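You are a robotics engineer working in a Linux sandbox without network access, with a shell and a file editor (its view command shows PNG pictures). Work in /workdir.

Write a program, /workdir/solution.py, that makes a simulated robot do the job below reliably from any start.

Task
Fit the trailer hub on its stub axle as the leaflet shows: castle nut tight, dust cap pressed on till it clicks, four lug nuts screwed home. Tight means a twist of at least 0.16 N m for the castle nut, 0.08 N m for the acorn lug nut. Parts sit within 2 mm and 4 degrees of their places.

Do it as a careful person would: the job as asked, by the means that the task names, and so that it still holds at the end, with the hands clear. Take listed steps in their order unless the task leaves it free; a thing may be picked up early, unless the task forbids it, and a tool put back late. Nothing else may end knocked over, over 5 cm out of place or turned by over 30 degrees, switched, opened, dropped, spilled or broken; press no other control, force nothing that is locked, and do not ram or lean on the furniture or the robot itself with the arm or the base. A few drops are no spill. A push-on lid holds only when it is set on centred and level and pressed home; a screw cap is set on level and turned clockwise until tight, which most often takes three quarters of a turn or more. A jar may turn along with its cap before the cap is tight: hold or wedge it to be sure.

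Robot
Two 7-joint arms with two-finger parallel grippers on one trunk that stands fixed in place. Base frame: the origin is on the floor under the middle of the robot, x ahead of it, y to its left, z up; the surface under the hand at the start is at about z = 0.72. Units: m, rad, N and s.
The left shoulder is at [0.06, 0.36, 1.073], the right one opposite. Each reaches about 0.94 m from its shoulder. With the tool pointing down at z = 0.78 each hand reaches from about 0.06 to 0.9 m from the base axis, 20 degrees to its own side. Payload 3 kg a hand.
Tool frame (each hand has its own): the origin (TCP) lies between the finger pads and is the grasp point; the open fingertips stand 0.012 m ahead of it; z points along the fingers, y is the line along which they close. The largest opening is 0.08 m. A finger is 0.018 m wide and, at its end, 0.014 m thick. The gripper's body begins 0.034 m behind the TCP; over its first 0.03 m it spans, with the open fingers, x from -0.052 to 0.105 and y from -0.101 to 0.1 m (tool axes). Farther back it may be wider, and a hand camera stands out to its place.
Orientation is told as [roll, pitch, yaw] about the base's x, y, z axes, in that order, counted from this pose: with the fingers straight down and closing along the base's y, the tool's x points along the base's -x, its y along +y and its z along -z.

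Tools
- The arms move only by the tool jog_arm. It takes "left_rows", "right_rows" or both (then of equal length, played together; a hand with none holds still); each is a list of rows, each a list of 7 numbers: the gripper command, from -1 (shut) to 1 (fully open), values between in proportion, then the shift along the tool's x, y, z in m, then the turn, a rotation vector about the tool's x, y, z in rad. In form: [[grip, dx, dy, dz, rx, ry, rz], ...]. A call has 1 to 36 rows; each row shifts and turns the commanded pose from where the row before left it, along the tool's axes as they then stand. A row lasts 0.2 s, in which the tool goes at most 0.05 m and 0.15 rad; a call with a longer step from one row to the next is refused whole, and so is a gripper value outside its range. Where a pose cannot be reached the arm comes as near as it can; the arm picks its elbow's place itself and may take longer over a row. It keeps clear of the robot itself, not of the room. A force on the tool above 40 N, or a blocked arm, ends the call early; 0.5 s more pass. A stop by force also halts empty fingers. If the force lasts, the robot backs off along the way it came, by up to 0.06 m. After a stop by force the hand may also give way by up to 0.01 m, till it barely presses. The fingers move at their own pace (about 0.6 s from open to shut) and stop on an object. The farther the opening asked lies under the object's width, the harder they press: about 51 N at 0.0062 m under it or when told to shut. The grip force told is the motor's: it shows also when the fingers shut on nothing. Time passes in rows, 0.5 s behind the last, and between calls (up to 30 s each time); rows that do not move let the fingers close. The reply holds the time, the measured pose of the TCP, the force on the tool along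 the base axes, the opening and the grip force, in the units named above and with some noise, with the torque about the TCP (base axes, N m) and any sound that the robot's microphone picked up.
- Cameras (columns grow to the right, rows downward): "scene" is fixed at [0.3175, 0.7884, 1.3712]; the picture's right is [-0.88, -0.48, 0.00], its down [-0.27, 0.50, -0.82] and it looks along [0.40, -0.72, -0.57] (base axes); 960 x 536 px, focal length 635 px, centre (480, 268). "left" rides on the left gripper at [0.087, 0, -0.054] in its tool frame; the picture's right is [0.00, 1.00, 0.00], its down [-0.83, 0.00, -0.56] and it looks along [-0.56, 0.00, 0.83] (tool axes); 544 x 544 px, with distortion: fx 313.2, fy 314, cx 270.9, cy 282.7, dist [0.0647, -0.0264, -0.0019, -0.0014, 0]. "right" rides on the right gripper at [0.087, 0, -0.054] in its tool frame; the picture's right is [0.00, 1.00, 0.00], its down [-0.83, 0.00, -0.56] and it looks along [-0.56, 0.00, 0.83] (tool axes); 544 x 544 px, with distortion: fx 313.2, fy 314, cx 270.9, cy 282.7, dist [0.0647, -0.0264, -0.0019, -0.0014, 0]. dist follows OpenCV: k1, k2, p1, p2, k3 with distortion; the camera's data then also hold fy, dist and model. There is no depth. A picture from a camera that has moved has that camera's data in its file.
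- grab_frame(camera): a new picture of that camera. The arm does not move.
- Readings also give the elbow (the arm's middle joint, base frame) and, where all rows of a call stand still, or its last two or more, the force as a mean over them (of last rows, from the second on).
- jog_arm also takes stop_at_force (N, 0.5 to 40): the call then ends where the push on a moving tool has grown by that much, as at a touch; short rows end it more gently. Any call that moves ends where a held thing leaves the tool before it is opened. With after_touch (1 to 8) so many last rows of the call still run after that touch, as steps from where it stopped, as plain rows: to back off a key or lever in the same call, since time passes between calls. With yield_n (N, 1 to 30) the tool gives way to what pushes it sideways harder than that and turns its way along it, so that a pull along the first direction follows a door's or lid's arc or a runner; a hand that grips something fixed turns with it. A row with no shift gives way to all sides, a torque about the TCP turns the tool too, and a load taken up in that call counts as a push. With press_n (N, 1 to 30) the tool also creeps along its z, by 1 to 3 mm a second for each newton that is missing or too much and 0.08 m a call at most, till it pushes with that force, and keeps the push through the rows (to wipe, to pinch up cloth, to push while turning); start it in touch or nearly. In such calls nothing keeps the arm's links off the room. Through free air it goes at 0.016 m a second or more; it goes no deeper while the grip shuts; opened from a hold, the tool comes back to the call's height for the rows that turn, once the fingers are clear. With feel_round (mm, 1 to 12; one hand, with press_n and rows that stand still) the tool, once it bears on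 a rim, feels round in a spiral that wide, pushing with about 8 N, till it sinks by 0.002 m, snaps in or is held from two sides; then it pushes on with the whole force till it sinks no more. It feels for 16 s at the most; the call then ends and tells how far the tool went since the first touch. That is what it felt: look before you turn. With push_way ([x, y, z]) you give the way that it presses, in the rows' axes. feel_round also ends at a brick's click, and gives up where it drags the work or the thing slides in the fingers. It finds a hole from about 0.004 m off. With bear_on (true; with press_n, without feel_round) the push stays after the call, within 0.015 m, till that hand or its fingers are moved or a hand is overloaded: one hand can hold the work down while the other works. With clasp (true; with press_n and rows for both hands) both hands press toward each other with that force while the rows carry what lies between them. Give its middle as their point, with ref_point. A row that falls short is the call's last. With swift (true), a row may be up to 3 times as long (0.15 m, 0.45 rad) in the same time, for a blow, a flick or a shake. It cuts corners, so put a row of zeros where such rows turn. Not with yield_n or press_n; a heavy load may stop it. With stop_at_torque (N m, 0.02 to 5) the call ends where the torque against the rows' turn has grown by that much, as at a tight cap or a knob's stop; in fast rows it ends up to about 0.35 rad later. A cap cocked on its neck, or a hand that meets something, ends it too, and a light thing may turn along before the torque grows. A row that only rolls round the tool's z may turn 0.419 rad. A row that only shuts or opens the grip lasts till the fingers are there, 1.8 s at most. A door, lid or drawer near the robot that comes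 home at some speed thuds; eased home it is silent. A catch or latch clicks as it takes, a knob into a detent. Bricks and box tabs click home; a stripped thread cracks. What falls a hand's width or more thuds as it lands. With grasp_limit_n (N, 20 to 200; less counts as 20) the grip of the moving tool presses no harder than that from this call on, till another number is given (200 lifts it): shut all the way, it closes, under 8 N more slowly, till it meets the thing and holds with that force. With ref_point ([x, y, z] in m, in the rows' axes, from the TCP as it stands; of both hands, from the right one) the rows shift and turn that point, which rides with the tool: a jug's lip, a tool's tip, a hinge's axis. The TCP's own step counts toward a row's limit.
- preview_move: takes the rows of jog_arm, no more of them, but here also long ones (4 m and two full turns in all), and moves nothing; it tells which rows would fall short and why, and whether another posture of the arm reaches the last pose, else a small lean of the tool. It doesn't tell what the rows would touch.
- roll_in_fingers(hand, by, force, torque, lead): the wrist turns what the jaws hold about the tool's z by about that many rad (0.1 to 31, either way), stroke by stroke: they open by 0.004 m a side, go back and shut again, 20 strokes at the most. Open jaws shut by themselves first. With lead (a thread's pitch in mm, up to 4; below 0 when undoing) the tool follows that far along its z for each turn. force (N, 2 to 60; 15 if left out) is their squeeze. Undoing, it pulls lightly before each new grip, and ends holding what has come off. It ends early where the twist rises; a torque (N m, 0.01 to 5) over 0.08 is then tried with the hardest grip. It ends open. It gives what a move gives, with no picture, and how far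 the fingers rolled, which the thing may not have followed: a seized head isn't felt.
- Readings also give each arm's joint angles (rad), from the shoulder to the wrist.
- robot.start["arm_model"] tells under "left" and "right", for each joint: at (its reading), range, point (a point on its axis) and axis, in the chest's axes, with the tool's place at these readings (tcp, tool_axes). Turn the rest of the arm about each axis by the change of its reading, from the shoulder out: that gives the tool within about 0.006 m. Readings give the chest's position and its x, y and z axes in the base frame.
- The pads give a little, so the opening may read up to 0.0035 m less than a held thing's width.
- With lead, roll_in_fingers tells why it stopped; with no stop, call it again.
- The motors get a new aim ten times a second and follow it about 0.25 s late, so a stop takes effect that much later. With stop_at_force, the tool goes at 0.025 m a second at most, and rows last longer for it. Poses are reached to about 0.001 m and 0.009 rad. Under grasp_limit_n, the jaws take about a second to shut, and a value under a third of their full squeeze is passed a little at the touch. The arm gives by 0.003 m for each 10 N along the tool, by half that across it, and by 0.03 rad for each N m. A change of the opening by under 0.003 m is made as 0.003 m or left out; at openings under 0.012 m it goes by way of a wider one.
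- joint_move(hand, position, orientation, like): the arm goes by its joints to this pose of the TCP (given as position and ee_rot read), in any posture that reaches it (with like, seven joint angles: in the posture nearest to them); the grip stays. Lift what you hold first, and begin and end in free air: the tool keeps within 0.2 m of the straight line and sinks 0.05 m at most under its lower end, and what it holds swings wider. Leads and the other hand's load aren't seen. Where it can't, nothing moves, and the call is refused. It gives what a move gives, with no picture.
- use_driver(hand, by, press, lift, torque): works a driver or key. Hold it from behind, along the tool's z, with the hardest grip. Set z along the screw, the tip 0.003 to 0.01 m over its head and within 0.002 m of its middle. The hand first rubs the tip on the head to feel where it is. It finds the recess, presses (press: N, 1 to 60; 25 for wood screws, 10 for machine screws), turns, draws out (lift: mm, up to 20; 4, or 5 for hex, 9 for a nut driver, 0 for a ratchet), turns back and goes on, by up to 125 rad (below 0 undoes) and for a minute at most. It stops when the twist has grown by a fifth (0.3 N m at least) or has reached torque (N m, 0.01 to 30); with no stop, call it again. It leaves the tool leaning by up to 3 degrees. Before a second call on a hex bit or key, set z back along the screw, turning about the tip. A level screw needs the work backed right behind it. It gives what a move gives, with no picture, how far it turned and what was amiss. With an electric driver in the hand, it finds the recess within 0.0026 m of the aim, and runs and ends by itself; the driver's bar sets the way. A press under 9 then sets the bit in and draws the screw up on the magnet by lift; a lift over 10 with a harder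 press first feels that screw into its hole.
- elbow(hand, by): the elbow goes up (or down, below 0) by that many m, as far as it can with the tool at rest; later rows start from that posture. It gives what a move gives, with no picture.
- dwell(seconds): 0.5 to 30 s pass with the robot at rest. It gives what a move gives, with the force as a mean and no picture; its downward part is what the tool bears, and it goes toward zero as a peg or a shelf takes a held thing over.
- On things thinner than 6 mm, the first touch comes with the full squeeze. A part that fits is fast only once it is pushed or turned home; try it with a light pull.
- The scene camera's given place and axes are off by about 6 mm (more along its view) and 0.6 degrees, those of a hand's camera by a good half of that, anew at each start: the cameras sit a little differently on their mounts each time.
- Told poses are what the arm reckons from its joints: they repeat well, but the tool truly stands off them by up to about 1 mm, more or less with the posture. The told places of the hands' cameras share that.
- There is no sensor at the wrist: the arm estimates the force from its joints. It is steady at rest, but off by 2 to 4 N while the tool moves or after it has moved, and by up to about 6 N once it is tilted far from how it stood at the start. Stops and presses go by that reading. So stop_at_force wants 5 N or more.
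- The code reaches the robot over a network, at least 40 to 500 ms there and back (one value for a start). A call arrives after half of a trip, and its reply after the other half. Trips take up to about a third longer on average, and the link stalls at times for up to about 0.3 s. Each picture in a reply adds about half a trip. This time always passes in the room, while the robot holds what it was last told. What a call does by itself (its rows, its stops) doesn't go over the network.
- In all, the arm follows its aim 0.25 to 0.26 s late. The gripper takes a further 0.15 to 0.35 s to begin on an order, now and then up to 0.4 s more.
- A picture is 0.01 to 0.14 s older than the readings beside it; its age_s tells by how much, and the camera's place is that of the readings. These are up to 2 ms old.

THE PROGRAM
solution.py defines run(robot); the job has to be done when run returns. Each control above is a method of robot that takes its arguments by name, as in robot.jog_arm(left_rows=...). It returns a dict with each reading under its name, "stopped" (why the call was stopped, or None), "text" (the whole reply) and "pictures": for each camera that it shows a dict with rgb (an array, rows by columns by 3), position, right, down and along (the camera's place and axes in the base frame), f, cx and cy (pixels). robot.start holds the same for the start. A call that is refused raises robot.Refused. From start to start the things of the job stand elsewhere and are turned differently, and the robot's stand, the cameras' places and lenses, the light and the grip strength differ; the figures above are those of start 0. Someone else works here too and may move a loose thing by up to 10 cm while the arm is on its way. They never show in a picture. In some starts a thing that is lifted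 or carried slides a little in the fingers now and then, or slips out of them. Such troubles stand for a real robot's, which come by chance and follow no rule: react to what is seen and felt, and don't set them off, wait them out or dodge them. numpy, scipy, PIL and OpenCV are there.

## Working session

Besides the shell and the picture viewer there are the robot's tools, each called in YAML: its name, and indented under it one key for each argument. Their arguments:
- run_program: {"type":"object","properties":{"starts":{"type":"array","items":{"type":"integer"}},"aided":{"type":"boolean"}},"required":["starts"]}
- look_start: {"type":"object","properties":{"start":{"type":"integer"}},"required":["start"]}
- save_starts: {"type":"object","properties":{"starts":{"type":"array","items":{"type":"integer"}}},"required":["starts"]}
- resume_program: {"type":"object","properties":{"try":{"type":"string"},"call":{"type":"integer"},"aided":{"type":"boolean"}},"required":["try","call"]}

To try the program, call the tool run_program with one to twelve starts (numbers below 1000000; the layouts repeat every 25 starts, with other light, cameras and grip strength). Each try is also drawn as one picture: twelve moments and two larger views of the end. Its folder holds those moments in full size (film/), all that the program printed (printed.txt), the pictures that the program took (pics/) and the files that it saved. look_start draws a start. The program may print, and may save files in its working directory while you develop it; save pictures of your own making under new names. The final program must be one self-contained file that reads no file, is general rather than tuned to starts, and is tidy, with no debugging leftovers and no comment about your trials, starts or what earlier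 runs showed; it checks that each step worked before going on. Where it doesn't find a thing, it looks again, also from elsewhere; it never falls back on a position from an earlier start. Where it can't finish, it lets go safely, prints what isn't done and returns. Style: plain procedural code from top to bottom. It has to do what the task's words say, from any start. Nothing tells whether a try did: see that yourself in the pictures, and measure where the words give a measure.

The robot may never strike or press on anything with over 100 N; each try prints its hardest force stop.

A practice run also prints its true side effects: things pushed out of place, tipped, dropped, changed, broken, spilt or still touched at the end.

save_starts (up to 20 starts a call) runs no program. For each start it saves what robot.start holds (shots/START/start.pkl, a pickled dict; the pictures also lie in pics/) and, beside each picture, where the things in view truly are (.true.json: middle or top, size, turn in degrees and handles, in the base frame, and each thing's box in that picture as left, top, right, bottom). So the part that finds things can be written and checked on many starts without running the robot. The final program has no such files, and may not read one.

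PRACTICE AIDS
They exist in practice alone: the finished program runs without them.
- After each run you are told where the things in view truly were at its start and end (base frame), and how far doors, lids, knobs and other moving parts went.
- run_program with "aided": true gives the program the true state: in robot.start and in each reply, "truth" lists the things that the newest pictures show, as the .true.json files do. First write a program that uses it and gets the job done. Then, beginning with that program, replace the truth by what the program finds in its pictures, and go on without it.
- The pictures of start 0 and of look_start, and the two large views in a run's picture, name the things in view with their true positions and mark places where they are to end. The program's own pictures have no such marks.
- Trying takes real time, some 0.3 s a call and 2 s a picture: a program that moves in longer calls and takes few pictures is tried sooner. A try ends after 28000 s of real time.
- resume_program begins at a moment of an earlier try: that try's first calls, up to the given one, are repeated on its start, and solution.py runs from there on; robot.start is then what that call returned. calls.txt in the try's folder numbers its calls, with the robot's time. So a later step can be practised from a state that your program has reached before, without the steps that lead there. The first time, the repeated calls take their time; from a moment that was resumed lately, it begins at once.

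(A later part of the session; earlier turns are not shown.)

```bash
cd /workdir; cat src/a_head.py src/b_motion.py src/c_plan.py
```

```text
"""Fit the trailer hub on its stub axle, in the order of the leaflet.

All places are in the board's frame: its origin is the point of the board's top under the axle, its
axes are those of the robot's base. A pose is a pair of a place and a matrix of axes.
"""
from types import SimpleNamespace

import cv2
import numpy as np
from scipy.ndimage import maximum_filter1d
from scipy.optimize import least_squares
from scipy.spatial import ConvexHull
from scipy.spatial.transform import Rotation

MM = 0.001
DEG = np.pi / 180
UP = np.array([0.0, 0.0, 1.0])
CHANCE = np.random.default_rng(0)

# The robot.
TOOL_DOWN = np.diag([-1.0, 1.0, -1.0])
SHOULDER = {"left": np.array([0.06, 0.36, 1.073]), "right": np.array([0.06, -0.36, 1.073])}
PARKING = {"left": np.array([0.68, 0.59, 0.98]), "right": np.array([0.68, -0.59, 0.98])}
PLAIN_POSTURE = [0, 0.45, 0, 1.8, 0, 1.0, 0]
YAW_MIDDLE = {"left": -45 * DEG, "right": 45 * DEG}
UPPER_ARM, FOREARM, WRIST_OFFSET, HAND_LENGTH = 0.3266, 0.3928, 0.088, 0.207
CAMERA_PLACE = np.array([87, 0, -54]) * MM
CAMERA_AXIS = np.array([-0.5631, 0.0, 0.8264])
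FINGERTIP = 12.2 * MM
FULL_OPENING = 80 * MM

# The fixture.
BOARD_HEIGHT = 0.732
PLATE_HOLES = np.array([[x, y, 10] for x in (-55, 55) for y in (-70, 70)]) * MM
PEGS = {"seal": (-105, 165), "inner bearing": (-105, 245), "outer bearing": (-105, -165), "washer": (-105, -245)}
# Upright solids in mm: middle x and y, half length and width, radius of the corners, top.
FIXTURE = np.array([[0, 0, 2000, 2000, 0, -12],      # table
                    [-10, 0, 170, 365, 0, 0],        # board
                    [152.5, 0, 7.5, 365, 0, 16],     # rail
                    [0, 0, 70, 85, 0, 10],           # axle plate
                    [0, 0, 0, 0, 22, 36],            # shoulder of the axle
                    [0, 0, 0, 0, 12.5, 126],         # spindle
                    [-105, 165, 0, 0, 21, 13], [-105, 245, 0, 0, 18, 16],
                    [-105, -165, 0, 0, 18, 16], [-105, -245, 0, 0, 15, 13]]) * MM
# The leaflet leans back behind the board.
LEAFLET = SimpleNamespace(foot=0.18, lean=0.35, half_width=0.3, top=0.26)
# The room that may be taken up by any loose part, by the small ones, and by the finished hub at any angle.
ANY_PART = np.array([[0, 0, 200, 420, 0, 80]]) * MM
LITTER = np.array([[0, 0, 2000, 2000, 0, 22]]) * MM
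FINISHED_HUB = np.array([[0, 0, 0, 0, 66, 93], [0, 0, 0, 0, 31, 135]]) * MM

# The parts. In mm: the width between the fingers, the least and most height of the grip over the middle, how far
# aside of the pads the middle may be, and its height once fitted. Then the steps in degrees at which the fingers meet
# it squarely, the grip's force, and the share of its outline that has to show in pictures.
PARTS = {kind: SimpleNamespace(width=width * MM, low=low * MM, high=high * MM, aside=aside * MM, seat=seat * MM,
                               step=step, force=force, share=share)
         for kind, width, low, high, aside, seat, step, force, share in (
             ("seal", 50, 3, 10.5, 8, 33, 15, 30, 0.22),
             ("inner bearing", 45, 0, 7.5, 7, 43.5, 15, 45, 0.22),
             ("hub", 58, 27, 30, 15, 69, 90, 70, 0.2),
             ("outer bearing", 45, 10, 13, 7, 103, 15, 30, 0.22),
             ("washer", 38, 8.3, 11.5, 8, 111.5, 15, 20, 0.22),
             ("castle nut", 30, 6, 12, 11, 121, 60, 40, 0.15),
             ("dust cap", 57, 5, 12.5, 9, 118, 15, 20, 0.2),
             ("lug nut", 21, 2.5, 10, 7.5, 77.5, 90, 40, 0.15))}


# ---------------------------------------------------------------- poses and motion

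def turn(vector):
    return Rotation.from_rotvec(vector).as_matrix()


def unit(vector):
    return vector / np.maximum(np.linalg.norm(vector, axis=-1, keepdims=True), 1e-12)


def heading(angle):
    return np.array([np.cos(angle), np.sin(angle), 0.0])


def wrapped(angle, period=2 * np.pi):
    return (angle + period / 2) % period - period / 2


def attitude(yaw, pitch=0.0):
    """Axes of the tool. A positive pitch lowers the camera and points the fingers along the yaw."""
    angles = np.stack(np.broadcast_arrays(yaw, np.negative(pitch)), -1)
    return Rotation.from_euler("ZY", angles).as_matrix() @ TOOL_DOWN


def yaw_middle(arm, place):
    out = place - arm.shoulder
    return YAW_MIDDLE[arm.name] + np.arctan2(out[..., 1], out[..., 0])


def lean_and_yaw(arm, place, axes):
    """Split tool axes into a lean from the vertical and a yaw that lies in the wrist's range."""
    hinge = np.cross(-UP, axes[..., 2])
    lean = unit(hinge) * np.arccos(np.clip(-axes[..., 2:, 2], -1, 1))
    level = turn(-lean) @ axes @ TOOL_DOWN
    middle = yaw_middle(arm, place)
    return lean, middle + wrapped(np.arctan2(level[..., 1, 0], level[..., 0, 0]) - middle)


def route(arm, start, goal, step=40 * MM, angle=0.14):
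    """Poses on the straight way from one pose to another, one for each row."""
    lean0, yaw0 = lean_and_yaw(arm, *start)
    lean1, yaw1 = lean_and_yaw(arm, *goal)
    swing = np.linalg.norm(lean1 - lean0) + abs(yaw1 - yaw0)
    count = max(1, int(np.ceil(max(np.linalg.norm(goal[0] - start[0]) / step, swing / angle))))
    shares = np.arange(1, count + 1)[:, None] / count
    axes = turn(lean0 + (lean1 - lean0) * shares) @ attitude(yaw0 + (yaw1 - yaw0) * shares[:, 0])
    return list(zip(start[0] + (goal[0] - start[0]) * shares, axes))


def take_reading(arm, reply):
    arm.place = np.array(reply[arm.name + "_position"]) - arm.origin
    arm.axes = Rotation.from_euler("xyz", reply[arm.name + "_ee_rot"]).as_matrix() @ TOOL_DOWN
    arm.force = np.array(reply[arm.name + "_force"])
    arm.width = reply[arm.name + "_width"]
    arm.text = reply["text"]
    arm.stopped = reply["stopped"] or ""
    arm.heard += arm.text.partition("heard:")[2].partition("\n")[0]


def make_arm(robot, name):
    arm = SimpleNamespace(robot=robot, name=name, opening=FULL_OPENING, held=None, heard="", mount=np.zeros(6),
                          origin=BOARD_HEIGHT * UP, shoulder=SHOULDER[name] - BOARD_HEIGHT * UP)
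    take_reading(arm, robot.start)
    arm.aim = (arm.place, arm.axes)
    return arm


def set_origin(arm, origin):
    """Tell the arm where the board's frame lies by its own reckoning."""
    change = origin - arm.origin
    arm.origin, arm.shoulder, arm.place = origin, arm.shoulder - change, arm.place - change
    arm.aim = (arm.aim[0] - change, arm.aim[1])


def rows_along(pose, poses, openings):
    """Rows that lead from a pose through others, and where they end. The robot takes four decimals."""
    rows = []
    for (place, axes), opening in zip(poses, openings):
        offset = (pose[1].T @ (place - pose[0])).round(4)
        swing = Rotation.from_matrix(pose[1].T @ axes).as_rotvec().round(4)
        rows.append([float(np.clip(2 * opening / FULL_OPENING - 1, -1, 1)), *offset.tolist(), *swing.tolist()])
        pose = (pose[0] + pose[1] @ offset, pose[1] @ turn(swing))
    return rows, pose


def follow(arm, poses, openings=None, **options):
    """Run the tool through the poses. True when it got to the last one."""
    lead_in = route(arm, arm.aim, poses[0], angle=0.145)[:-1]
    poses, openings = lead_in + poses, [arm.opening] * len(lead_in) + (openings or [arm.opening] * len(poses))
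    for first in range(0, len(poses), 36):
        batch = poses[first:first + 36]
        rows, end = rows_along(arm.aim, batch, openings[first:first + 36])
        take_reading(arm, arm.robot.jog_arm(**{arm.name + "_rows": rows}, **options))
        arm.opening = openings[first + len(batch) - 1]
        if "on the row's line" in arm.stopped:
            way = unit(batch[-1][0] - arm.aim[0])
            arm.aim = (arm.aim[0] + way * (way @ (arm.place - arm.aim[0])), arm.aim[1])
            return False
        if arm.stopped or "out of reach" in arm.text:
            arm.aim = (arm.place, arm.axes)
            return False
        arm.aim = end
    return True


def true_up(arm, share):
    """Take a share of the arm's error of pose into account, so that the next move makes up for it."""
    place, axes = arm.aim
    swing = Rotation.from_matrix(arm.axes @ axes.T).as_rotvec()
    arm.aim = (place + share * (arm.place - place), turn(share * swing) @ axes)


def can_follow(arm, poses):
    """Ask the robot whether the arm gets through the poses, without moving it."""
    poses = poses[::-max(2, len(poses) // 30 + 1)][::-1]
    rows, _ = rows_along(arm.aim, poses, [arm.opening] * len(poses))
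    try:
        reply = arm.robot.preview_move(**{arm.name + "_rows": rows})
    except arm.robot.Refused:
        return False
    return "would fall short" not in reply["text"]


def move(arm, place, axes=None, step=40 * MM, angle=0.14, **options):
    goal = (np.array(place, float), arm.aim[1] if axes is None else axes)
    return follow(arm, route(arm, arm.aim, goal, step, angle), **options)


def shift(arm, offset, **options):
    return move(arm, arm.aim[0] + offset, **options)


def set_fingers(arm, opening, **options):
    return follow(arm, [arm.aim], [opening], **options)


# ---------------------------------------------------------------- reach and room

def strain(arm, places, axes):
    """How awkward tool poses are for the arm: 0 when easy, infinite beyond its reach or its wrist's range."""
    pointing = axes[..., 2]
    out = places - HAND_LENGTH * pointing - arm.shoulder
    wrist = out - WRIST_OFFSET * unit(out - np.sum(out * pointing, -1, keepdims=True) * pointing)
    distance = np.linalg.norm(wrist, axis=-1)
    spare = UPPER_ARM + FOREARM - distance
    corner = np.arccos(np.clip((distance ** 2 + FOREARM ** 2 - UPPER_ARM ** 2) / (2 * distance * FOREARM), -1, 1))
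    slope = (np.arcsin(wrist[..., 2] / distance) - corner - 12 * DEG)[..., None]
    forearm = unit(wrist * [1, 1, 0]) * np.cos(slope) + UP * np.sin(slope)
    bend = np.arccos(np.clip(np.sum(forearm * pointing, -1), -1, 1))
    twist = np.abs(lean_and_yaw(arm, places, axes)[1] - yaw_middle(arm, places))
    cost = (np.maximum(0, 1 - spare / (30 * MM)) + np.maximum(0, 1 - bend / (25 * DEG))
            + np.maximum(0, twist / (30 * DEG) - 4))
    return np.where((spare > 5 * MM) & (twist < 152 * DEG), cost, np.inf)


def block(x, y, z, spacing):
    """Points on the surface of a block that is given by its spans in mm."""
    ticks = [np.linspace(low, high, int((high - low) / spacing) + 2) for low, high in (x, y, z)]
    grid = np.stack(np.meshgrid(*ticks), -1).reshape(-1, 3)
    return grid[((grid == grid.min(0)) | (grid == grid.max(0))).any(1)] * MM


FINGER_BLOCKS = [block((-9, 9), (0, 14), (-7, 12.2), 7), block((-10, 10), (8, 20), (-15, -8), 13),
                 block((-10.5, 10.5), (11, 26), (-34, -21), 16)]
HAND_POINTS = np.concatenate([block((-20, 20), (-101, 101), (-50, -34), 17),       # palm
                              block((-32, 32), (-101, 101), (-95, -60), 21),
                              block((-55, -40), (-18, 18), (-70, -45), 26),        # plug
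                              block((72, 108), (-18, 18), (-80, -45), 19),         # camera
                              [(45 * heading(angle * DEG) - back * UP) * MM                    # wrist
                               for angle in range(0, 360, 30) for back in range(110, 250, 26)]])


def finger_points(opening):
    """Points of both fingers, for one opening or for many."""
    finger = np.concatenate(FINGER_BLOCKS) + np.multiply.outer(opening, [[0, 0.5, 0]])
    return np.concatenate([finger, finger * [1, -1, 1]], -2)


def placed(points, places, axes):
    """Points of a thing's own frame, for one pose of it or for many."""
    return places[..., None, :] + points @ np.swapaxes(axes, -1, -2)


def beside(x, y, solid):
    """The level distance from an upright solid; negative within its outline."""
    out_x, out_y = np.abs(x - solid[0]) - solid[2], np.abs(y - solid[1]) - solid[3]
    return np.hypot(np.maximum(out_x, 0), np.maximum(out_y, 0)) + np.minimum(np.maximum(out_x, out_y), 0) - solid[4]


def clearance(points, solids):
    """How far the nearest of the points keeps from the solids and the leaflet; negative inside them."""
    x, y, z = np.moveaxis(points, -1, 0)
    least = np.max([LEAFLET.foot + LEAFLET.lean * z - x, np.abs(y) - LEAFLET.half_width, z - LEAFLET.top], 0)
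    for solid in solids:
        out, over = beside(x, y, solid), z - solid[5]
        gap = np.hypot(np.maximum(out, 0), np.maximum(over, 0)) + np.minimum(np.maximum(out, over), 0)
        least = np.minimum(least, gap)
    return least.min(-1)


def lift_needed(points, solids, margin):
    """How far the points have to rise to keep a margin from the solids and the leaflet."""
    x, y, z = np.moveaxis(points, -1, 0)
    floor = np.minimum((x + margin - LEAFLET.foot) / LEAFLET.lean, LEAFLET.top + margin)
    floor *= np.abs(y) < LEAFLET.half_width + margin
    for solid in solids:
        floor = np.maximum(floor, (beside(x, y, solid) < margin) * (solid[5] + margin))
    return (floor - z).max(-1)


def solids_of(job, without=None):
    """Everything that a hand has to keep clear of."""
    return np.concatenate([FIXTURE, job.unknown] + [thing.solids for thing in job.loose + job.fitted
                                                    if thing is not without])


def route_through(arm, stops, step):
    legs = [(start, goal) for start, goal in zip(stops, stops[1:])
            if np.abs(goal[0] - start[0]).max() + np.abs(goal[1] - start[1]).max() > 1e-5]
    return [pose for leg in legs for pose in route(arm, *leg, step)] or stops[-1:]


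def ways_to(arm, solids, goal, margin=12 * MM):
    """Free ways to a pose, the best first. A part is carried as low as the things around allow."""
    start, body = arm.aim, np.concatenate([HAND_POINTS, finger_points(max(arm.width, arm.opening))])
    drawn_in = (start[0] + goal[0]) / 2 - [80 * MM, 0, 0]
    direct = route(arm, start, goal)
    vias, step, level = [[], [(drawn_in, direct[len(direct) // 2][1])]], 40 * MM, max(start[0][2], goal[0][2])
    if arm.held:
        body = np.concatenate([body, placed(SHAPES[arm.held.kind].shell, *arm.held.pose)])
        vias += [[(start[0], goal[1])], [(drawn_in, goal[1])]]
        step, level = 30 * MM, min(start[0][2], goal[0][2])
    ways = []
    for via in vias:
        places, axes = map(np.array, zip(start, *route_through(arm, [start, *via, goal], 0.95 * step)))
        needed = places[:, 2] + lift_needed(placed(body, places, axes), np.concatenate([solids, LITTER]), margin)
        needed = np.maximum(maximum_filter1d(needed, 3), [start[0][2], *[level] * (len(places) - 2), goal[0][2]])
        places[:, 2] = np.minimum(np.maximum.accumulate(needed), np.maximum.accumulate(needed[::-1])[::-1])
        effort = strain(arm, places, axes)
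        cost = effort[np.argmax(np.isfinite(effort)):].sum() / 20 + places[:, 2].sum()
        if np.isfinite(cost):
            ways.append((cost, route_through(arm, [start, *zip(places, axes), goal], step)))
    return [way for _, way in sorted(ways, key=lambda pair: pair[0])]


def is_parked(arm):
    return np.linalg.norm(arm.place + arm.origin - PARKING[arm.name]) < 10 * MM


def park(job, arm):
    """Take a hand out of the way and bring its arm into the plain posture."""
    if is_parked(arm):
        return
    goal = (PARKING[arm.name] - arm.origin, attitude(0.0))
    ways = ways_to(arm, solids_of(job), goal)
    if not (ways and follow(arm, ways[0])):
        move(arm, np.append(arm.aim[0][:2], 0.3))
    try:
        take_reading(arm, arm.robot.joint_move(hand=arm.name, position=PARKING[arm.name].tolist(),
                                               orientation=[0, 0, 0], like=PLAIN_POSTURE))
        arm.aim = goal if is_parked(arm) else (arm.place, arm.axes)
    except arm.robot.Refused:
        move(arm, *goal)


def free_way(job, arm, goal, beyond=(), margin=12 * MM):
    """A way to a pose that is free, and that the arm can follow, on through the poses beyond. Or None.

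    Where the arm's posture forbids it, the arm starts afresh from its parking place.
    """
    for _ in range(2):
        ways = ways_to(arm, solids_of(job), goal, margin)
        for way in ways:
            if can_follow(arm, [*way, *beyond]):
                return way
        if not ways or is_parked(arm):
            break
        park(job, arm)
    return None


def travel(job, arm, goal, beyond=(), margin=12 * MM):
    way = free_way(job, arm, goal, beyond, margin)
    if not (way and follow(arm, way)):
        return False
    true_up(arm, 0.3)
    return True


def other_arm(job, arm):
    return job.right if arm is job.left else job.left
```

```bash
cd /workdir; cat src/d_camera.py src/e_shapes.py src/f_fit.py
```

```text
# ---------------------------------------------------------------- cameras

def straightened(picture):
    """A picture of a hand's camera with its lens's distortion taken out."""
    lens = np.array([[picture["f"], 0, picture["cx"]], [0, picture["fy"], picture["cy"]], [0, 0, 1]])
    rgb, bend = np.ascontiguousarray(picture["rgb"]), np.array(picture["dist"], float)
    maps = cv2.initUndistortRectifyMap(lens, bend, None, lens, rgb.shape[1::-1], cv2.CV_32FC1)
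    filled = cv2.remap(np.ones(rgb.shape[:2], np.uint8), *maps, cv2.INTER_NEAREST)
    return dict(picture, rgb=cv2.remap(rgb, *maps, cv2.INTER_CUBIC), lens=lens, filled=filled)


def make_view(picture, mount, origin):
    """A picture with its camera's pose, corrected by the error of the mount (a shift and a turn)."""
    told = Rotation.from_matrix(np.array([picture["right"], picture["down"], picture["along"]]).T).as_matrix()
    return SimpleNamespace(picture=picture, rgb=picture["rgb"], matrix=told @ turn(mount[3:]) @ picture["lens"].T,
                           place=np.array(picture["position"]) + told @ mount[:3] - origin)


def project(view, points):
    """Pixel columns and rows of points; those behind the camera land far outside the picture."""
    rays = (points - view.place) @ view.matrix
    return rays[..., :2] / np.maximum(rays[..., 2:], 1e-4)


def sample(view, image, points):
    """What an image of the view shows at a grid of points."""
    return cv2.remap(image, np.float32(project(view, points)), None, cv2.INTER_LINEAR).astype(np.float32)


def flat_map(view, corner, size, cell):
    """The view laid onto a level plane: rows run along x, columns along y."""
    steps = np.stack(np.meshgrid(np.arange(size[0]), np.arange(size[1]), [0], indexing="ij"), -1)[:, :, 0]
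    return sample(view, view.rgb, corner + steps * cell)


def snap(arm):
    picture = straightened(arm.robot.grab_frame(camera=arm.name)["pictures"][arm.name])
    view = make_view(picture, arm.mount, arm.origin)
    add_edges(view, arm.place, arm.axes, arm.width)
    return view


def look_at(job, arm, target, distance, count, earlier=(), subject=None):
    """Pictures of a place from sides that differ as much as the arm and the things around allow."""
    park(job, other_arm(job, arm))
    yaws, pitches, ranges = (grid.ravel() for grid in np.meshgrid(
        np.arange(-180, 180, 20) * DEG, np.array([-30, -15, 0, 15]) * DEG, distance * np.array([1, 1.25, 1.6])))
    axes = attitude(yaws, pitches)
    sights = axes @ CAMERA_AXIS
    places = target - axes @ CAMERA_PLACE - ranges[:, None] * sights
    cost = 0.3 * strain(arm, places, axes) + 1.2 * (ranges / distance - 1)
    body = np.concatenate([HAND_POINTS, finger_points(FULL_OPENING)])
    cost[clearance(placed(body, places, axes), solids_of(job)) < 15 * MM] = np.inf
    rays = target - sights[:, None] * np.arange(25, 160, 8)[:, None] * MM
    cost += np.clip(1 - clearance(rays, solids_of(job, subject)) / (10 * MM), 0, 1)
    views = []
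    while len(views) < count and np.isfinite(cost).any():
        others = np.array([unit(target - view.place) for view in [*earlier, *views]]).reshape(-1, 3)
        apart = np.arccos(np.clip(sights @ others.T, -1, 1)).min(1, initial=45 * DEG)
        swing = np.abs(lean_and_yaw(arm, places, axes)[1] - lean_and_yaw(arm, *arm.aim)[1])
        best = np.argmin(cost + 0.12 * swing - 1.6 * apart + 0.3 * np.abs(sights[:, 2] + 0.85))
        cost[best] = np.inf
        arm.opening = FULL_OPENING
        if travel(job, arm, (places[best], axes[best])):
            views.append(snap(arm))
    return views


def find_plate(pictures):
    """Where the blue axle plate lies in the base frame, with wood all round it; None if it doesn't show."""
    corner, size, cell = np.array([0.35, -0.6, BOARD_HEIGHT + 10 * MM]), (200, 300), 4 * MM
    plate, wood = np.zeros(size), np.zeros(size)
    for picture in pictures:
        view = make_view(picture, np.zeros(6), np.zeros(3))
        red, _, blue = np.moveaxis(flat_map(view, corner, size, cell), -1, 0)
        plate += blue > 1.25 * red + 5
        wood += red > 1.15 * blue + 5
    plate, wood = (votes / np.maximum(plate + wood, 1) for votes in (plate, wood))
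    inside = cv2.blur(plate, (43, 35))
    around = (cv2.blur(wood, (55, 47)) * 55 * 47 - cv2.blur(wood, (43, 35)) * 43 * 35) / (55 * 47 - 43 * 35)
    row, column = np.unravel_index(np.argmax(inside * around), size)
    if inside[row, column] * around[row, column] < 0.4:
        return None
    return corner + [row * cell, column * cell, -10 * MM]


def find_holes(view, search):
    """Pixel places of those holes of the axle plate that show clearly, by their numbers."""
    cell = 0.25 * MM
    half = int(search / cell) + 32
    radius = np.hypot(*np.mgrid[-32:33, -32:33]) * cell
    inner, outer = radius < 4 * MM, (radius > 6 * MM) & (radius < 8 * MM)
    found = {}
    for number, hole in enumerate(PLATE_HOLES):
        corner = hole - [half * cell, half * cell, 0]
        patch = flat_map(view, corner, (2 * half + 1,) * 2, cell)
        blue = cv2.GaussianBlur(np.maximum(patch[..., 2] - 0.5 * patch[..., 0], 0), (0, 0), 1.5)
        ring = cv2.erode(blue, outer.astype(np.uint8)) - cv2.filter2D(blue, -1, inner / inner.sum())
        row, column = np.unravel_index(ring[32:-32, 32:-32].argmax(), (2 * half - 63,) * 2)
        near = blue[row:row + 65, column:column + 65]
        plate, dark = np.median(near[outer]), np.median(near[inner])
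        weight = np.clip((plate - near) / max(plate - dark, 1) * 3 - 1, 0, 1) * (radius < 6.5 * MM)
        size = np.sqrt(weight.sum() / np.pi) * cell
        if ring[row + 32, column + 32] > 8 and dark < 0.6 * plate and 4.2 * MM < size < 5.8 * MM:
            middle = (np.mgrid[:65, :65] * weight).sum((1, 2)) / weight.sum() + [row, column]
            found[number] = project(view, corner + np.append(middle * cell, 0))
    return found


def solve_mount(sightings, origin):
    """The camera's mount error and the board's origin that explain the sightings of the holes best."""
    def misfit(values):
        mount, place = values[:6], np.append(values[6:], BOARD_HEIGHT)
        errors = [project(make_view(picture, mount, place), PLATE_HOLES[list(holes)]) - list(holes.values())
                  for picture, holes in sightings if holes]
        return np.concatenate([np.concatenate(errors).ravel() / 0.3, mount[:3] / (4 * MM), mount[3:] / (0.4 * DEG)])

    fit = least_squares(misfit, np.r_[np.zeros(6), origin[:2]], loss="soft_l1", f_scale=2, x_scale=MM)
    return fit.x[:6], np.append(fit.x[6:], BOARD_HEIGHT), 0.3 * np.median(np.abs(fit.fun[:-6]))


def calibrate(job, arm):
    """Learn from the holes of the axle plate how the hand's camera sits and where the axle stands.

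    Gives the views that it took, or none where it doesn't succeed.
    """
    views = []
    for count, distance in ((6, 0.28), (3, 0.34), (3, 0.25)):
        views += look_at(job, arm, 30 * MM * UP, distance, count, views)
        origin = find_plate([view.picture for view in views])
        if origin is None:
            continue
        set_origin(arm, origin)
        for search in (18 * MM, 3 * MM):
            sightings = [(view.picture, find_holes(make_view(view.picture, arm.mount, arm.origin), search))
                         for view in views]
            seen, error = sum(len(holes) for _, holes in sightings), np.inf
            if seen >= 6:
                arm.mount, origin, error = solve_mount(sightings, arm.origin)
                set_origin(arm, origin)
        if seen >= 16 and error < 0.5:
            for view in views:
                vars(view).update(vars(make_view(view.picture, arm.mount, arm.origin)))
            return views
    return []


def follow_board(job, views):
    """The board lies loose. Where the plate's holes show that it has crept, its frame goes along."""
    offsets = []
    for view in views:
        for number, pixel in find_holes(view, 6 * MM).items():
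            ray = np.linalg.solve(view.matrix.T, [*pixel, 1])
            offsets.append(view.place - PLATE_HOLES[number] - ray * (view.place - PLATE_HOLES[number])[2] / ray[2])
    creep = np.median(offsets, 0) if len(offsets) >= 5 else np.zeros(3)
    if np.linalg.norm(creep) > 0.7 * MM:
        for arm in (job.left, job.right):
            set_origin(arm, arm.origin + creep)
        for view in views:
            view.place = view.place - creep


# ---------------------------------------------------------------- shapes of the parts

def loft(profile, middle=(0, 0), spin=0.0, squash=1.0, count=36):
    """Rings of points for a profile of (radius, height) or (radius, height, sides) in mm.

    The profile runs outward along the bottom, up the outside and back down the bore.
    """
    angles = np.arange(count) * 2 * np.pi / count
    rings = []
    for radius, height, *sides in profile:
        radii = radius / np.cos(wrapped(angles - np.pi / 2, 2 * np.pi / sides[0])) if sides else radius
        rings.append(np.stack([middle[0] + radii * np.cos(angles), middle[1] + squash * radii * np.sin(angles),
                               np.full(count, height)], -1))
    return np.array(rings) @ turn([0, 0, spin * DEG]).T * MM


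def crown_tooth(middle):
    """Rings of points for one of the teeth between the castle nut's slots."""
    angles = (middle + np.array([-20, -7, 7, 20])) * DEG
    face = np.array([14.4 * heading(angle) for angle in angles] + [9.6 * heading(angle) for angle in angles[::-1]])
    core = np.broadcast_to(face.mean(0), face.shape)
    return np.array([core + 3.2 * UP, face + 3.2 * UP, face + 7.5 * UP, core + 7.5 * UP]) * MM


def make_shape(lofts):
    """Edges and a voxel model of a solid. Each edge keeps the normals of the two faces that meet in it."""
    corners = np.concatenate([rings.reshape(-1, 3) for rings in lofts])
    radius = np.linalg.norm(corners, axis=1).max()
    cell = max(0.4 * MM, radius / 70)
    half = int(radius / cell) + 2
    voxels = np.zeros((2 * half,) * 3, np.uint8)
    edges = []
    for rings in lofts:
        ahead, above = np.roll(rings, -1, 1), np.roll(rings, -1, 0)
        normals = unit(np.cross(np.roll(ahead, -1, 0) - rings, above - ahead))
        for ends, others, level in ((ahead, np.roll(normals, 1, 0), True), (above, np.roll(normals, 1, 1), False)):
            agreement = np.sum(normals * others, -1)
            sharp = (agreement < 0.93) | ((agreement > 0.99999) & level)
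            edges.append(np.dstack([rings, ends, normals, others, sharp]).reshape(-1, 13))
        for layer, height in enumerate((np.arange(2 * half) - half + 0.5) * cell):
            cuts = [low + (high - low) * (height - low[0, 2]) / (high[0, 2] - low[0, 2])
                    for low, high in zip(rings, above) if (low[0, 2] < height) != (high[0, 2] < height)]
            outlines = [np.int32(16 * (cut[:, :2] / cell + half - 0.5)) for cut in cuts]
            voxels[layer] |= cv2.fillPoly(np.zeros_like(voxels[layer]), outlines, 1, shift=4) if cuts else 0
    edges = np.concatenate(edges)
    lengths = np.linalg.norm(edges[:, 3:6] - edges[:, :3], axis=1)
    pieces = np.ceil(lengths / (radius / 7)).astype(int) * (lengths > 0.2 * MM)
    shares = np.concatenate([(np.arange(count) + 0.5) / count for count in pieces if count])[:, None]
    edges, lengths = np.repeat(edges, pieces, 0), np.repeat(lengths / np.maximum(pieces, 1), pieces)
    along = edges[:, 3:6] - edges[:, :3]
    points, normals = edges[:, :3] + along * shares, np.array([edges[:, 6:9], edges[:, 9:12]])
    hull = corners[ConvexHull(corners).vertices]
    return SimpleNamespace(points=points, steps=unit(along) * lengths[:, None], sharp=edges[:, 12] > 0,
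                           normals=normals, offsets=np.sum(normals * points, -1), voxels=voxels, cell=cell,
                           hull=hull, shell=hull[::len(hull) // 60 + 1], radius=radius, foot=-hull[:, 2].min())


# Each shape stands as it is fitted, with its middle at the origin.
CONE = [(13.3, -7), (20, -7), (20, -6.3), (22.5, -6.3), (22.5, -5.2), (19.7, 5.2), (19.7, 6), (17, 6), (17, 7),
        (13.3, 7)]
SEAL = loft([(15.7, -3), (20, -3), (25, -3), (25, 3), (20, 3), (15.7, 3)])
SQUEEZED_SEAL = make_shape([SEAL * [1.08, 0.84, 1]])
HUB_BARREL = [(26, -38), (30.3, -38), (30.3, -13.5), (29, -5.5), (29, 30)]
FLANGE = [loft([(1, -13.5), (65.6, -13.5), (65.6, -5.5), (1, -5.5)], spin=spin, squash=0.5, count=72)
          for spin in (45, 135)]
STUDS = [loft([(0, -5.5), (6, -5.5), (6, 11.5), (0, 11.5)], (50.8, 0), spin, count=18) for spin in (45, 135, 225, 315)]
SHAPES = {
    "seal": make_shape([SEAL]),
    "inner bearing": make_shape([loft(CONE)]),
    "outer bearing": make_shape([loft([(radius, -height) for radius, height in CONE[::-1]])]),
    "washer": make_shape([loft([(9.8, -1.5), (19, -1.5), (19, 1.5), (9.8, 1.5)])]),
    "hub": make_shape([loft(HUB_BARREL + [(25.5, 30), (26, 37.5), (23, 37.5), (20.3, 26.5), (16.5, 26.5), (16.5, -20),
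                                          (26, -20)])] + FLANGE + STUDS),
    "capped hub": make_shape([loft(HUB_BARREL + [(28, 33), (28, 60.6), (23, 65.8), (0, 65.8), (0, -38)])] + FLANGE),
    "castle nut": make_shape([loft([(9.6, -7.5), (15, -7.5, 6), (15, 3.2, 6), (9.6, 3.2)])]
                             + [crown_tooth(middle) for middle in range(30, 360, 60)]),
    "dust cap": make_shape([loft([(26.5, -17.5), (29, -17.5), (29, -16.2), (28, -16.2), (28, 11.6), (23, 16.8),
                                  (0, 16.8), (0, 15), (22, 15), (26.5, 10)])]),
    "lug nut": make_shape([loft([(6.9, -14), (7.5, -14), (10.5, -9.5), (10.5, -9.5, 6), (10.5, 7.5, 6), (10.4, 7.5),
                                 (9.9, 9.5), (8.4, 11.3), (6.1, 12.8), (3.2, 13.7), (0, 14), (0, 6), (6.9, 6)])]),
}


# ---------------------------------------------------------------- fitting shapes to pictures

BLURS = (0.8, 1.7, 3.4)
CHANCE_SHARE = 0.1


def add_edges(view, place, axes, width):
    """Give a view its thin edges, each with a strength and a direction, and the mask of what can be seen."""
    brightness = float(np.median(view.rgb[136:408, 136:408].max(2)))
    image = np.sqrt((cv2.GaussianBlur(view.rgb.astype(np.float32), (0, 0), 0.9) + 8) / (brightness + 8))
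    view.light = np.uint8(np.minimum(100 * image.max(2) ** 2, 255))
    slope_x, slope_y = (cv2.Sobel(image, cv2.CV_32F, *order, scale=1 / 8) for order in ((1, 0), (0, 1)))
    xx, yy, xy = ((a * b).mean(2) for a, b in ((slope_x, slope_x), (slope_y, slope_y), (slope_x, slope_y)))
    direction, slope = 0.5 * np.arctan2(2 * xy, xx - yy), np.sqrt(np.hypot(xx - yy, 2 * xy))
    rows, columns = np.indices(slope.shape, dtype=np.float32)
    sides = [cv2.remap(slope, columns + way * np.cos(direction), rows + way * np.sin(direction),
                       cv2.INTER_LINEAR, borderMode=cv2.BORDER_REPLICATE) for way in (-1, 1)]
    view.direction = np.float16(direction)
    view.strength = np.float16((slope >= np.maximum(*sides)) * slope ** 2 / (slope ** 2 + 0.014 ** 2))
    view.open = cv2.erode(view.picture["filled"], np.ones((9, 9), np.uint8))
    view.open[-20:] = 0
    for points in FINGER_BLOCKS:
        for side in (1, -1):
            hide(view, placed((points + [0, width / 2, 0]) * [1, side, 1], place, axes))


def hide(view, points):
    """Leave out of a view what lies within the outline of the points."""
    cv2.fillConvexPoly(view.open, cv2.convexHull(np.int32(project(view, points).clip(-2000, 2000))), 0)
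    view.fields = {}


def edge_field(view, level):
    """The edges, blurred, as harmonics of their direction round 128; a clear straight edge gives about 100."""
    if level not in view.fields:
        strength, direction = np.float32(view.strength) * view.open, np.float32(view.direction)
        field = np.dstack([strength * wave(order * direction) for order in (2, 4) for wave in (np.cos, np.sin)])
        field = cv2.GaussianBlur(field, (0, 0), BLURS[level]) * 251 * BLURS[level]
        view.fields[level] = np.uint8(np.clip(field + 128.5, 0, 255))
    return view.fields[level]


def outline(shape, pose, view, most):
    """Points of the shape that show as edges in the view, their lengths in pixels and their harmonics."""
    eye = (view.place - pose[0]) @ pose[1]
    facing = shape.normals @ eye > shape.offsets
    chosen = np.flatnonzero(facing.any(0) & (shape.sharp | ~facing.all(0)))
    stride = len(chosen) // most + 1
    chosen = chosen[::stride]
    lifted = shape.points[chosen] + 1.5 * shape.cell * unit(shape.normals[:, chosen].sum(0))
    march = lifted[:, None] + unit(eye - lifted)[:, None] * (shape.radius * np.linspace(0.1, 1.3, 16) ** 2)[:, None]
    cells = np.clip(march / shape.cell + len(shape.voxels) / 2, 0, len(shape.voxels) - 1).astype(int)
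    chosen = chosen[~shape.voxels[cells[..., 2], cells[..., 1], cells[..., 0]].any(1)]
    points = shape.points[chosen]
    pixels, ends = project(view, placed(np.array([points, points + shape.steps[chosen]]), *pose))
    step = (ends - pixels).clip(-50, 50)
    across = np.arctan2(step[:, 0], -step[:, 1])
    harmonics = np.stack([wave(order * across) for order in (2, 4) for wave in (np.cos, np.sin)], -1)
    return points, np.float32(stride * np.linalg.norm(step, axis=1)), np.float32(harmonics)


def support(shape, pose, views, level, places, axes, most=1000):
    """For many poses near one: how many pixels of the shape's outline lie on edges, and how many can be seen.

    Edges that all run one way count for little: they belong to the board or the rail.
    """
    found, whole = np.zeros(len(places)), np.ones(len(places))
    for view in views:
        points, lengths, harmonics = outline(shape, pose, view, most)
        rays = (np.float32(view.matrix.T @ axes) @ np.float32(points.T)
                + np.float32((places - view.place) @ view.matrix)[..., None])
        pixels = [rays[:, 0] / np.maximum(rays[:, 2], 1e-4), rays[:, 1] / np.maximum(rays[:, 2], 1e-4)]
        far = np.linalg.norm(view.place - pose[0]) > 6 * shape.radius + 0.13
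        values = cv2.remap(edge_field(view, max(level - far, 0)), *pixels, cv2.INTER_LINEAR, borderValue=[128] * 4)
        on_edges = np.clip(np.einsum("pnk,nk->pn", np.float32(values) - 128, harmonics) / 200, -0.3, 1) * lengths
        found += on_edges.sum(1) - 0.8 * np.linalg.norm(on_edges @ harmonics[:, :2], axis=1)
        whole += cv2.remap(view.open, *pixels, cv2.INTER_NEAREST) @ lengths
    return found, whole


def refine(shape, pose, views, reach, swing, levels=(2, 2, 1, 1, 1, 0, 0, 0, 0), frame=np.eye(3)):
    """Move a pose onto the edges, by about reach along the frame's axes and about swing round them."""
    spread = np.diag(np.r_[np.broadcast_to(reach, 3), np.broadcast_to(swing, 3)])
    mean, scatter, best = np.zeros(6), np.eye(6), pose

    def poses_of(steps):
        change = steps @ spread
        return pose[0] + change[..., :3] @ frame.T, turn(change[..., 3:] @ frame.T) @ pose[1]

    for level in levels:
        draws = CHANCE.standard_normal((60, 6)) @ np.linalg.cholesky(scatter).T
        steps = mean + np.concatenate([draws, -draws])
        found, whole = support(shape, best, views, level, *poses_of(steps))
        merit = (found - CHANCE_SHARE * whole) / whole.mean() - 0.002 * np.sum(steps ** 2, 1)
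        elite = steps[np.argsort(-merit)[:12]]
        scatter = 0.75 * (elite - mean).T @ (elite - mean) / len(elite) + 0.12 * scatter
        mean = elite.mean(0)
        best = poses_of(mean)
    (found,), (whole,) = support(shape, best, views, levels[-1], best[0][None], best[1][None])
    return SimpleNamespace(pose=best, share=found / whole, score=found - CHANCE_SHARE * whole)
```

```bash
cd /workdir; cat src/g_find.py src/h_things.py
```

```text
# ---------------------------------------------------------------- recognising the parts

def spun(axes, span, step):
    return [turn(UP * angle * DEG) @ axes for angle in range(0, span, step)]


def tilted(angles, step=30):
    return [axes for angle in angles for axes in spun(turn([angle * DEG, 0, 0]), 360, step)]


UPRIGHT, UPSIDE_DOWN, ON_ITS_SIDE = np.eye(3), turn([np.pi, 0, 0]), turn([np.pi / 2, 0, 0])
RESTS = {"seal": [UPRIGHT], "washer": [UPRIGHT], "hub": spun(UPRIGHT, 90, 10),
         "inner bearing": [UPRIGHT, UPSIDE_DOWN], "outer bearing": [UPRIGHT, UPSIDE_DOWN],
         "dust cap": [UPRIGHT, UPSIDE_DOWN],
         "castle nut": spun(UPRIGHT, 60, 20) + spun(UPSIDE_DOWN, 60, 20),
         "lug nut": spun(ON_ITS_SIDE, 180, 15) + spun(UPRIGHT, 60, 30)}
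# How a part may lie besides, once it has fallen.
TUMBLED = {"seal": tilted((12, 24, 36)), "washer": tilted((12, 24, 36)),
           "inner bearing": tilted((14, 28, 152, 166)), "outer bearing": tilted((14, 28, 152, 166)),
           "castle nut": tilted((90,), 20), "dust cap": tilted((90,), 15),
           "hub": tilted((48, 121), 15) + spun(UPSIDE_DOWN, 90, 10)}


def ground(points):
    """Height of the table, board, rail or plate under the points. Points that only graze a side count as beside it."""
    height = np.full(points.shape[:-1], FIXTURE[0, 5])
    for solid in FIXTURE[1:4]:
        height[np.all(np.abs(points[..., :2] - solid[:2]) < solid[2:4] - 3 * MM, -1)] = solid[5]
    return height


def resting(points, places, axes):
    """The places at those heights at which a thing with these points, turned so, touches the ground."""
    points = placed(points, places, axes)
    return places + UP * (ground(points) - points[..., 2]).max(-1)[..., None]


def showing(views, place, count=4):
    """The nearest views that show a place."""
    pixels = [np.int32(project(view, place)) for view in views]
    views = [view for view, (column, row) in zip(views, pixels)
             if 20 < column < view.open.shape[1] - 20 and 20 < row < view.open.shape[0] - 20 and view.open[row, column]]
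    return sorted(views, key=lambda view: np.linalg.norm(view.place - place))[:count]


def ranked(shape, views, choices):
    """For each choice of places and axes its best pose with a rough score; best first."""
    found = []
    for places, axes in choices:
        if len(places):
            edges, whole = support(shape, (places.mean(0), axes), views, 2, places, axes, 130)
            scores = edges / np.sqrt(whole + 300)
            found.append((scores.max(), (places[scores.argmax()], axes)))
    return sorted(found, key=lambda guess: -guess[0])


def grid_round(middle, reach, heights=(0,)):
    ticks = np.arange(-reach, reach + MM, 3 * MM)
    return middle + np.stack(np.meshgrid(ticks, ticks, heights), -1).reshape(-1, 3)


def guesses(job, kind, views, middle, reach):
    """Rough poses of a part that lies, stands or leans within reach of a place."""
    shape, places = SHAPES[kind], grid_round(middle, reach)
    around = (shape.radius + reach) * np.array([heading(angle * DEG) for angle in range(0, 360, 90)])
    downhill = unit(around[ground(middle + around) < ground(middle - around)])
    choices = []
    for rest in RESTS[kind] + (TUMBLED.get(kind, []) if job.setbacks else []):
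        level = resting(shape.shell, places, rest)
        choices.append((level, rest))
        for axes in (turn(np.cross(UP, way) * angle * DEG) @ rest for way in downhill for angle in (18, 36)):
            leaning = resting(shape.shell, places, axes)
            choices.append((leaning[leaning[:, 2] < level[:, 2] + MM], axes))
    return ranked(shape, views, choices)


def bore_darkness(pose, views):
    """Positive where the open end of a lug nut shows as dark as it should, negative where it shows bright."""
    mouth = placed(block((-3.5, 3.5), (-3.5, 3.5), (-14, -14), 2), *pose)
    total = 0.0
    for view in showing(views, mouth.mean(0)):
        facing = unit(pose[0] - view.place) @ pose[1][:, 2] - 0.15
        total += max(facing, 0) * max(0.45 - sample(view, view.light, mouth[None]).mean() / 100, -0.45)
    return total


def best_fit(kind, views, poses, rounds=0):
    """Refine rough poses and keep the best, for some more rounds if asked. A lug nut is tried both ways round."""
    def merit(fit):
        if kind == "lug nut":
            return fit.score + 500 * bore_darkness(fit.pose, views)
        return fit.score * (1 + 0.1 * fit.pose[1][2, 2])

    fits = [refine(SHAPES[kind], pose, views, 1.5 * MM, 6 * DEG) for pose in poses]
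    for _ in range(rounds):
        fits += [refine(SHAPES[kind], fit.pose, views, 1.5 * MM, 8 * DEG) for fit in sorted(fits, key=merit)[-2:]]
    if kind == "lug nut":
        place, axes = max(fits, key=lambda fit: fit.score).pose
        fits.append(refine(SHAPES[kind], (place - 2 * MM * axes[:, 2], axes @ UPSIDE_DOWN), views, MM, 4 * DEG))
    return max(fits, key=merit)


def is_plain(views, place):
    """Whether the views show nothing but bare wood, table or straight edges within 4 cm of a place."""
    for view in views:
        column, row = np.int32(project(view, place))
        half = int(40 * MM * view.picture["f"] / np.linalg.norm(view.place - place))
        window = np.s_[max(row - half, 0):row + half, max(column - half, 0):column + half]
        strong = view.direction[window][view.strength[window] * view.open[window] > 0.6]
        if len(strong) - abs(np.exp(2j * np.float32(strong)).sum()) > half:
            return False
    return True


def scan(job, kind, views, tiles, count):
    """The best fits of a kind of part on the tiles, which are 6 cm wide."""
    found = []
    for tile in tiles:
        near = showing(views, tile)
        if not is_plain(near, tile):
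            found.append(guesses(job, kind, near, tile, 30 * MM)[:2])
    found.sort(key=lambda pair: -pair[0][0])
    fits = [best_fit(kind, showing(views, pair[0][1][0]), [pose for _, pose in pair], 1) for pair in found[:count]]
    return sorted(fits, key=lambda fit: -fit.score)


def fit_askew(kind, views, places, angles):
    """The best fit of a ring that hangs askew, by about one of the angles, with its middle at one of the places."""
    rough = ranked(SHAPES[kind], views, [(places, axes) for axes in tilted(angles)])
    return best_fit(kind, views, [pose for _, pose in rough[:4]], 1)


def fit_upright(kind, views, place, heights):
    """The best fit of a part that stands upright over a place, at one of the heights."""
    spins = spun(UPRIGHT, 90, 5) if "hub" in kind else spun(UPRIGHT, 60, 10) if "nut" in kind else [UPRIGHT]
    places = place * [1, 1, 0] + heights[:, None] * UP
    choices = [(group, axes) for group in np.array_split(places, len(places) // 8 + 1) for axes in spins]
    fits = [refine(SHAPES[kind], pose, views, np.array([0.5, 0.5, 1.5]) * MM, np.array([1.5, 1.5, 4]) * DEG)
            for _, pose in ranked(SHAPES[kind], views, choices)[:4]]
    return max(fits, key=lambda fit: fit.score)


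# ---------------------------------------------------------------- keeping track of the parts

TILES = np.array([[x, y, 0] for x in range(-210, 160, 60) for y in range(-450, 460, 60)]) * MM
LOOKOUTS = np.array([[-130, -330, 0], [80, -330, 0], [80, -150, 0], [-130, -110, 0], [-130, 110, 0], [-130, 330, 0],
                     [70, 300, 0], [100, 110, 0]]) * MM
STUD_CIRCLE = 50.8 * MM


def make_thing(kind, pose):
    """A part in a pose, with upright solids that enclose it."""
    place, axes = pose
    hull = placed(SHAPES[kind].hull, place, axes)
    solids = [[*place[:2], 0, 0, np.linalg.norm((hull - place)[:, :2], axis=1).max(), hull[:, 2].max()]]
    if kind == "hub" and axes[2, 2] > 0.99:
        pieces = [(0, 0, 30.5, 38), (0, 0, 42, -5.5)] + [(out, angle, radius, top) for angle in range(45, 360, 90)
                                                         for out, radius, top in ((42, 24, -5.5), (50.8, 6, 12))]
        solids = [[*(place + axes @ heading(angle * DEG) * out * MM)[:2], 0, 0, radius * MM, place[2] + top * MM]
                  for out, angle, radius, top in pieces]
    return SimpleNamespace(kind=kind, pose=pose, solids=np.array(solids), looked=None, sure=True)


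def on_peg(kind):
    return np.append(PEGS[kind], 8) * MM + SHAPES[kind].foot * UP, UPRIGHT


def settled(kind, pose):
    """A fitted pose, made exact where the part lies flat on the ground or sits on its peg."""
    place, axes = pose
    if kind in ("seal", "washer") and axes[2, 2] < 0:
        axes = axes @ UPSIDE_DOWN
    faces = [axes[:, 2], -axes[:, 2]] + [axes @ heading(angle * DEG) for angle in range(30, 360, 60) if "nut" in kind]
    face = max(faces, key=lambda normal: normal[2])
    if face[2] < np.cos(6 * DEG):
        return place, axes
    axes = turn(np.cross(face, UP)) @ axes
    heights = [resting(SHAPES[kind].hull, place, axes)[2]] + ([on_peg(kind)[0][2]] if kind in PEGS else [])
    height = min(heights, key=lambda height: abs(height - place[2]))
    return (np.append(place[:2], height) if abs(height - place[2]) < 2.5 * MM else place), axes


def lacking(job, kind):
    return job.todo.count(kind) - sum(thing.kind == kind for thing in job.loose)


def perches(job, kind):
    """Where a ring may sit off the ground: on its peg or, once it has fallen, on top of another part."""
    tops = [np.append(thing.pose[0][:2], thing.solids[0, 5]) for thing in job.loose
            if job.setbacks > 1 and thing.kind in ("hub", "castle nut", "dust cap")]
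    return [on_peg(kind)[0]] + [top + SHAPES[kind].foot * UP for top in tops]


def fit_perched(kind, views, place):
    near, angles = showing(views, place), (0, 12, 24) + (156, 168, 180) * ("bearing" in kind)
    return max(refine(SHAPES[kind], (place, UPRIGHT), near, MM, 2 * DEG),
               fit_askew(kind, near, grid_round(place, 18 * MM, (0, 3 * MM)), angles), key=lambda fit: fit.share)


def recognise(job, views, tiles):
    """Add to the loose things those parts that show in the views and aren't accounted for yet."""
    def note(kind, fit):
        job.loose.append(make_thing(kind, settled(kind, fit.pose)))
        job.loose[-1].sure = fit.share > PARTS[kind].share and fit.score > 70
        for view in views:
            hide(view, placed(1.1 * SHAPES[kind].hull, *fit.pose))

    for view in views:
        hide(view, block((-11, 11), (-11, 11), (20, 126), 200))
    for kind in (kind for kind in PEGS if lacking(job, kind)):
        fit = max((fit_perched(kind, views, place) for place in perches(job, kind)), key=lambda fit: fit.share)
        if fit.share > 0.3:
            note(kind, fit)
    for view in views:
        for thing in job.loose + job.fitted:
            hide(view, placed(1.1 * SHAPES[thing.kind].hull, *thing.pose))
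    for view in views:
        for x, y, _, _, radius, top in FIXTURE[-len(PEGS):] / MM:
            hide(view, loft([(radius + 2, 0), (radius + 2, 8), (13, top)], (x, y)).reshape(-1, 3))
    for kind in sorted(PARTS, key=lambda kind: -SHAPES[kind].radius):
        for fit in scan(job, kind, views, tiles, 4 + 2 * lacking(job, kind)) if lacking(job, kind) else []:
            taken = [thing.pose[0] for thing in job.loose] + [place for other, place in job.empty if other == kind]
            if (lacking(job, kind) and fit.share > 0.6 * PARTS[kind].share
                    and all(np.linalg.norm(fit.pose[0] - place) > 15 * MM for place in taken)):
                note(kind, fit)


def nearer_arm(job, place):
    return min(job.left, job.right, key=lambda arm: np.linalg.norm(place - arm.shoulder) - 0.06 * (arm is job.left))


def search(job, near=None, views=()):
    """Look for the parts that are lacking, round a place or all over the bench."""
    views = list(views)
    targets = LOOKOUTS if near is None else [near * [1, 1, 0]]
    for target in targets:
        target = target + np.append(CHANCE.uniform(-20 * MM, 20 * MM, 2), 0)
        views += look_at(job, nearer_arm(job, target), target, 0.26, 2 if near is None else 4)
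    recognise(job, views, TILES if near is None else TILES[np.linalg.norm(TILES - targets[0], axis=1) < 0.19])
    if near is None and any(lacking(job, kind) for kind in PARTS):
        job.empty = []
    job.unknown = ANY_PART if lacking(job, "hub") else ANY_PART[:0]


def inspect(job, arm, thing):
    """Look at a thing from close by. Gives it with its exact pose, or None where it isn't there."""
    kind, place = thing.kind, thing.pose[0]
    views = look_at(job, arm, place, 0.125 + 1.2 * SHAPES[kind].radius, 3, subject=thing)
    job.loose = [other for other in job.loose if other is not thing]
    fit = best_fit(kind, views, [thing.pose] + [pose for _, pose in guesses(job, kind, views, place, 12 * MM)[:6]], 2)
    if fit.share < PARTS[kind].share or fit.score < 60:
        job.empty.append((kind, place))
        return None
    thing = make_thing(kind, settled(kind, refine(SHAPES[kind], settled(kind, fit.pose), views, 0.5 * MM * (1 - UP),
                                                  DEG * UP, (1, 0, 0, 0)).pose))
    thing.looked = arm
    job.loose.append(thing)
    return thing
```

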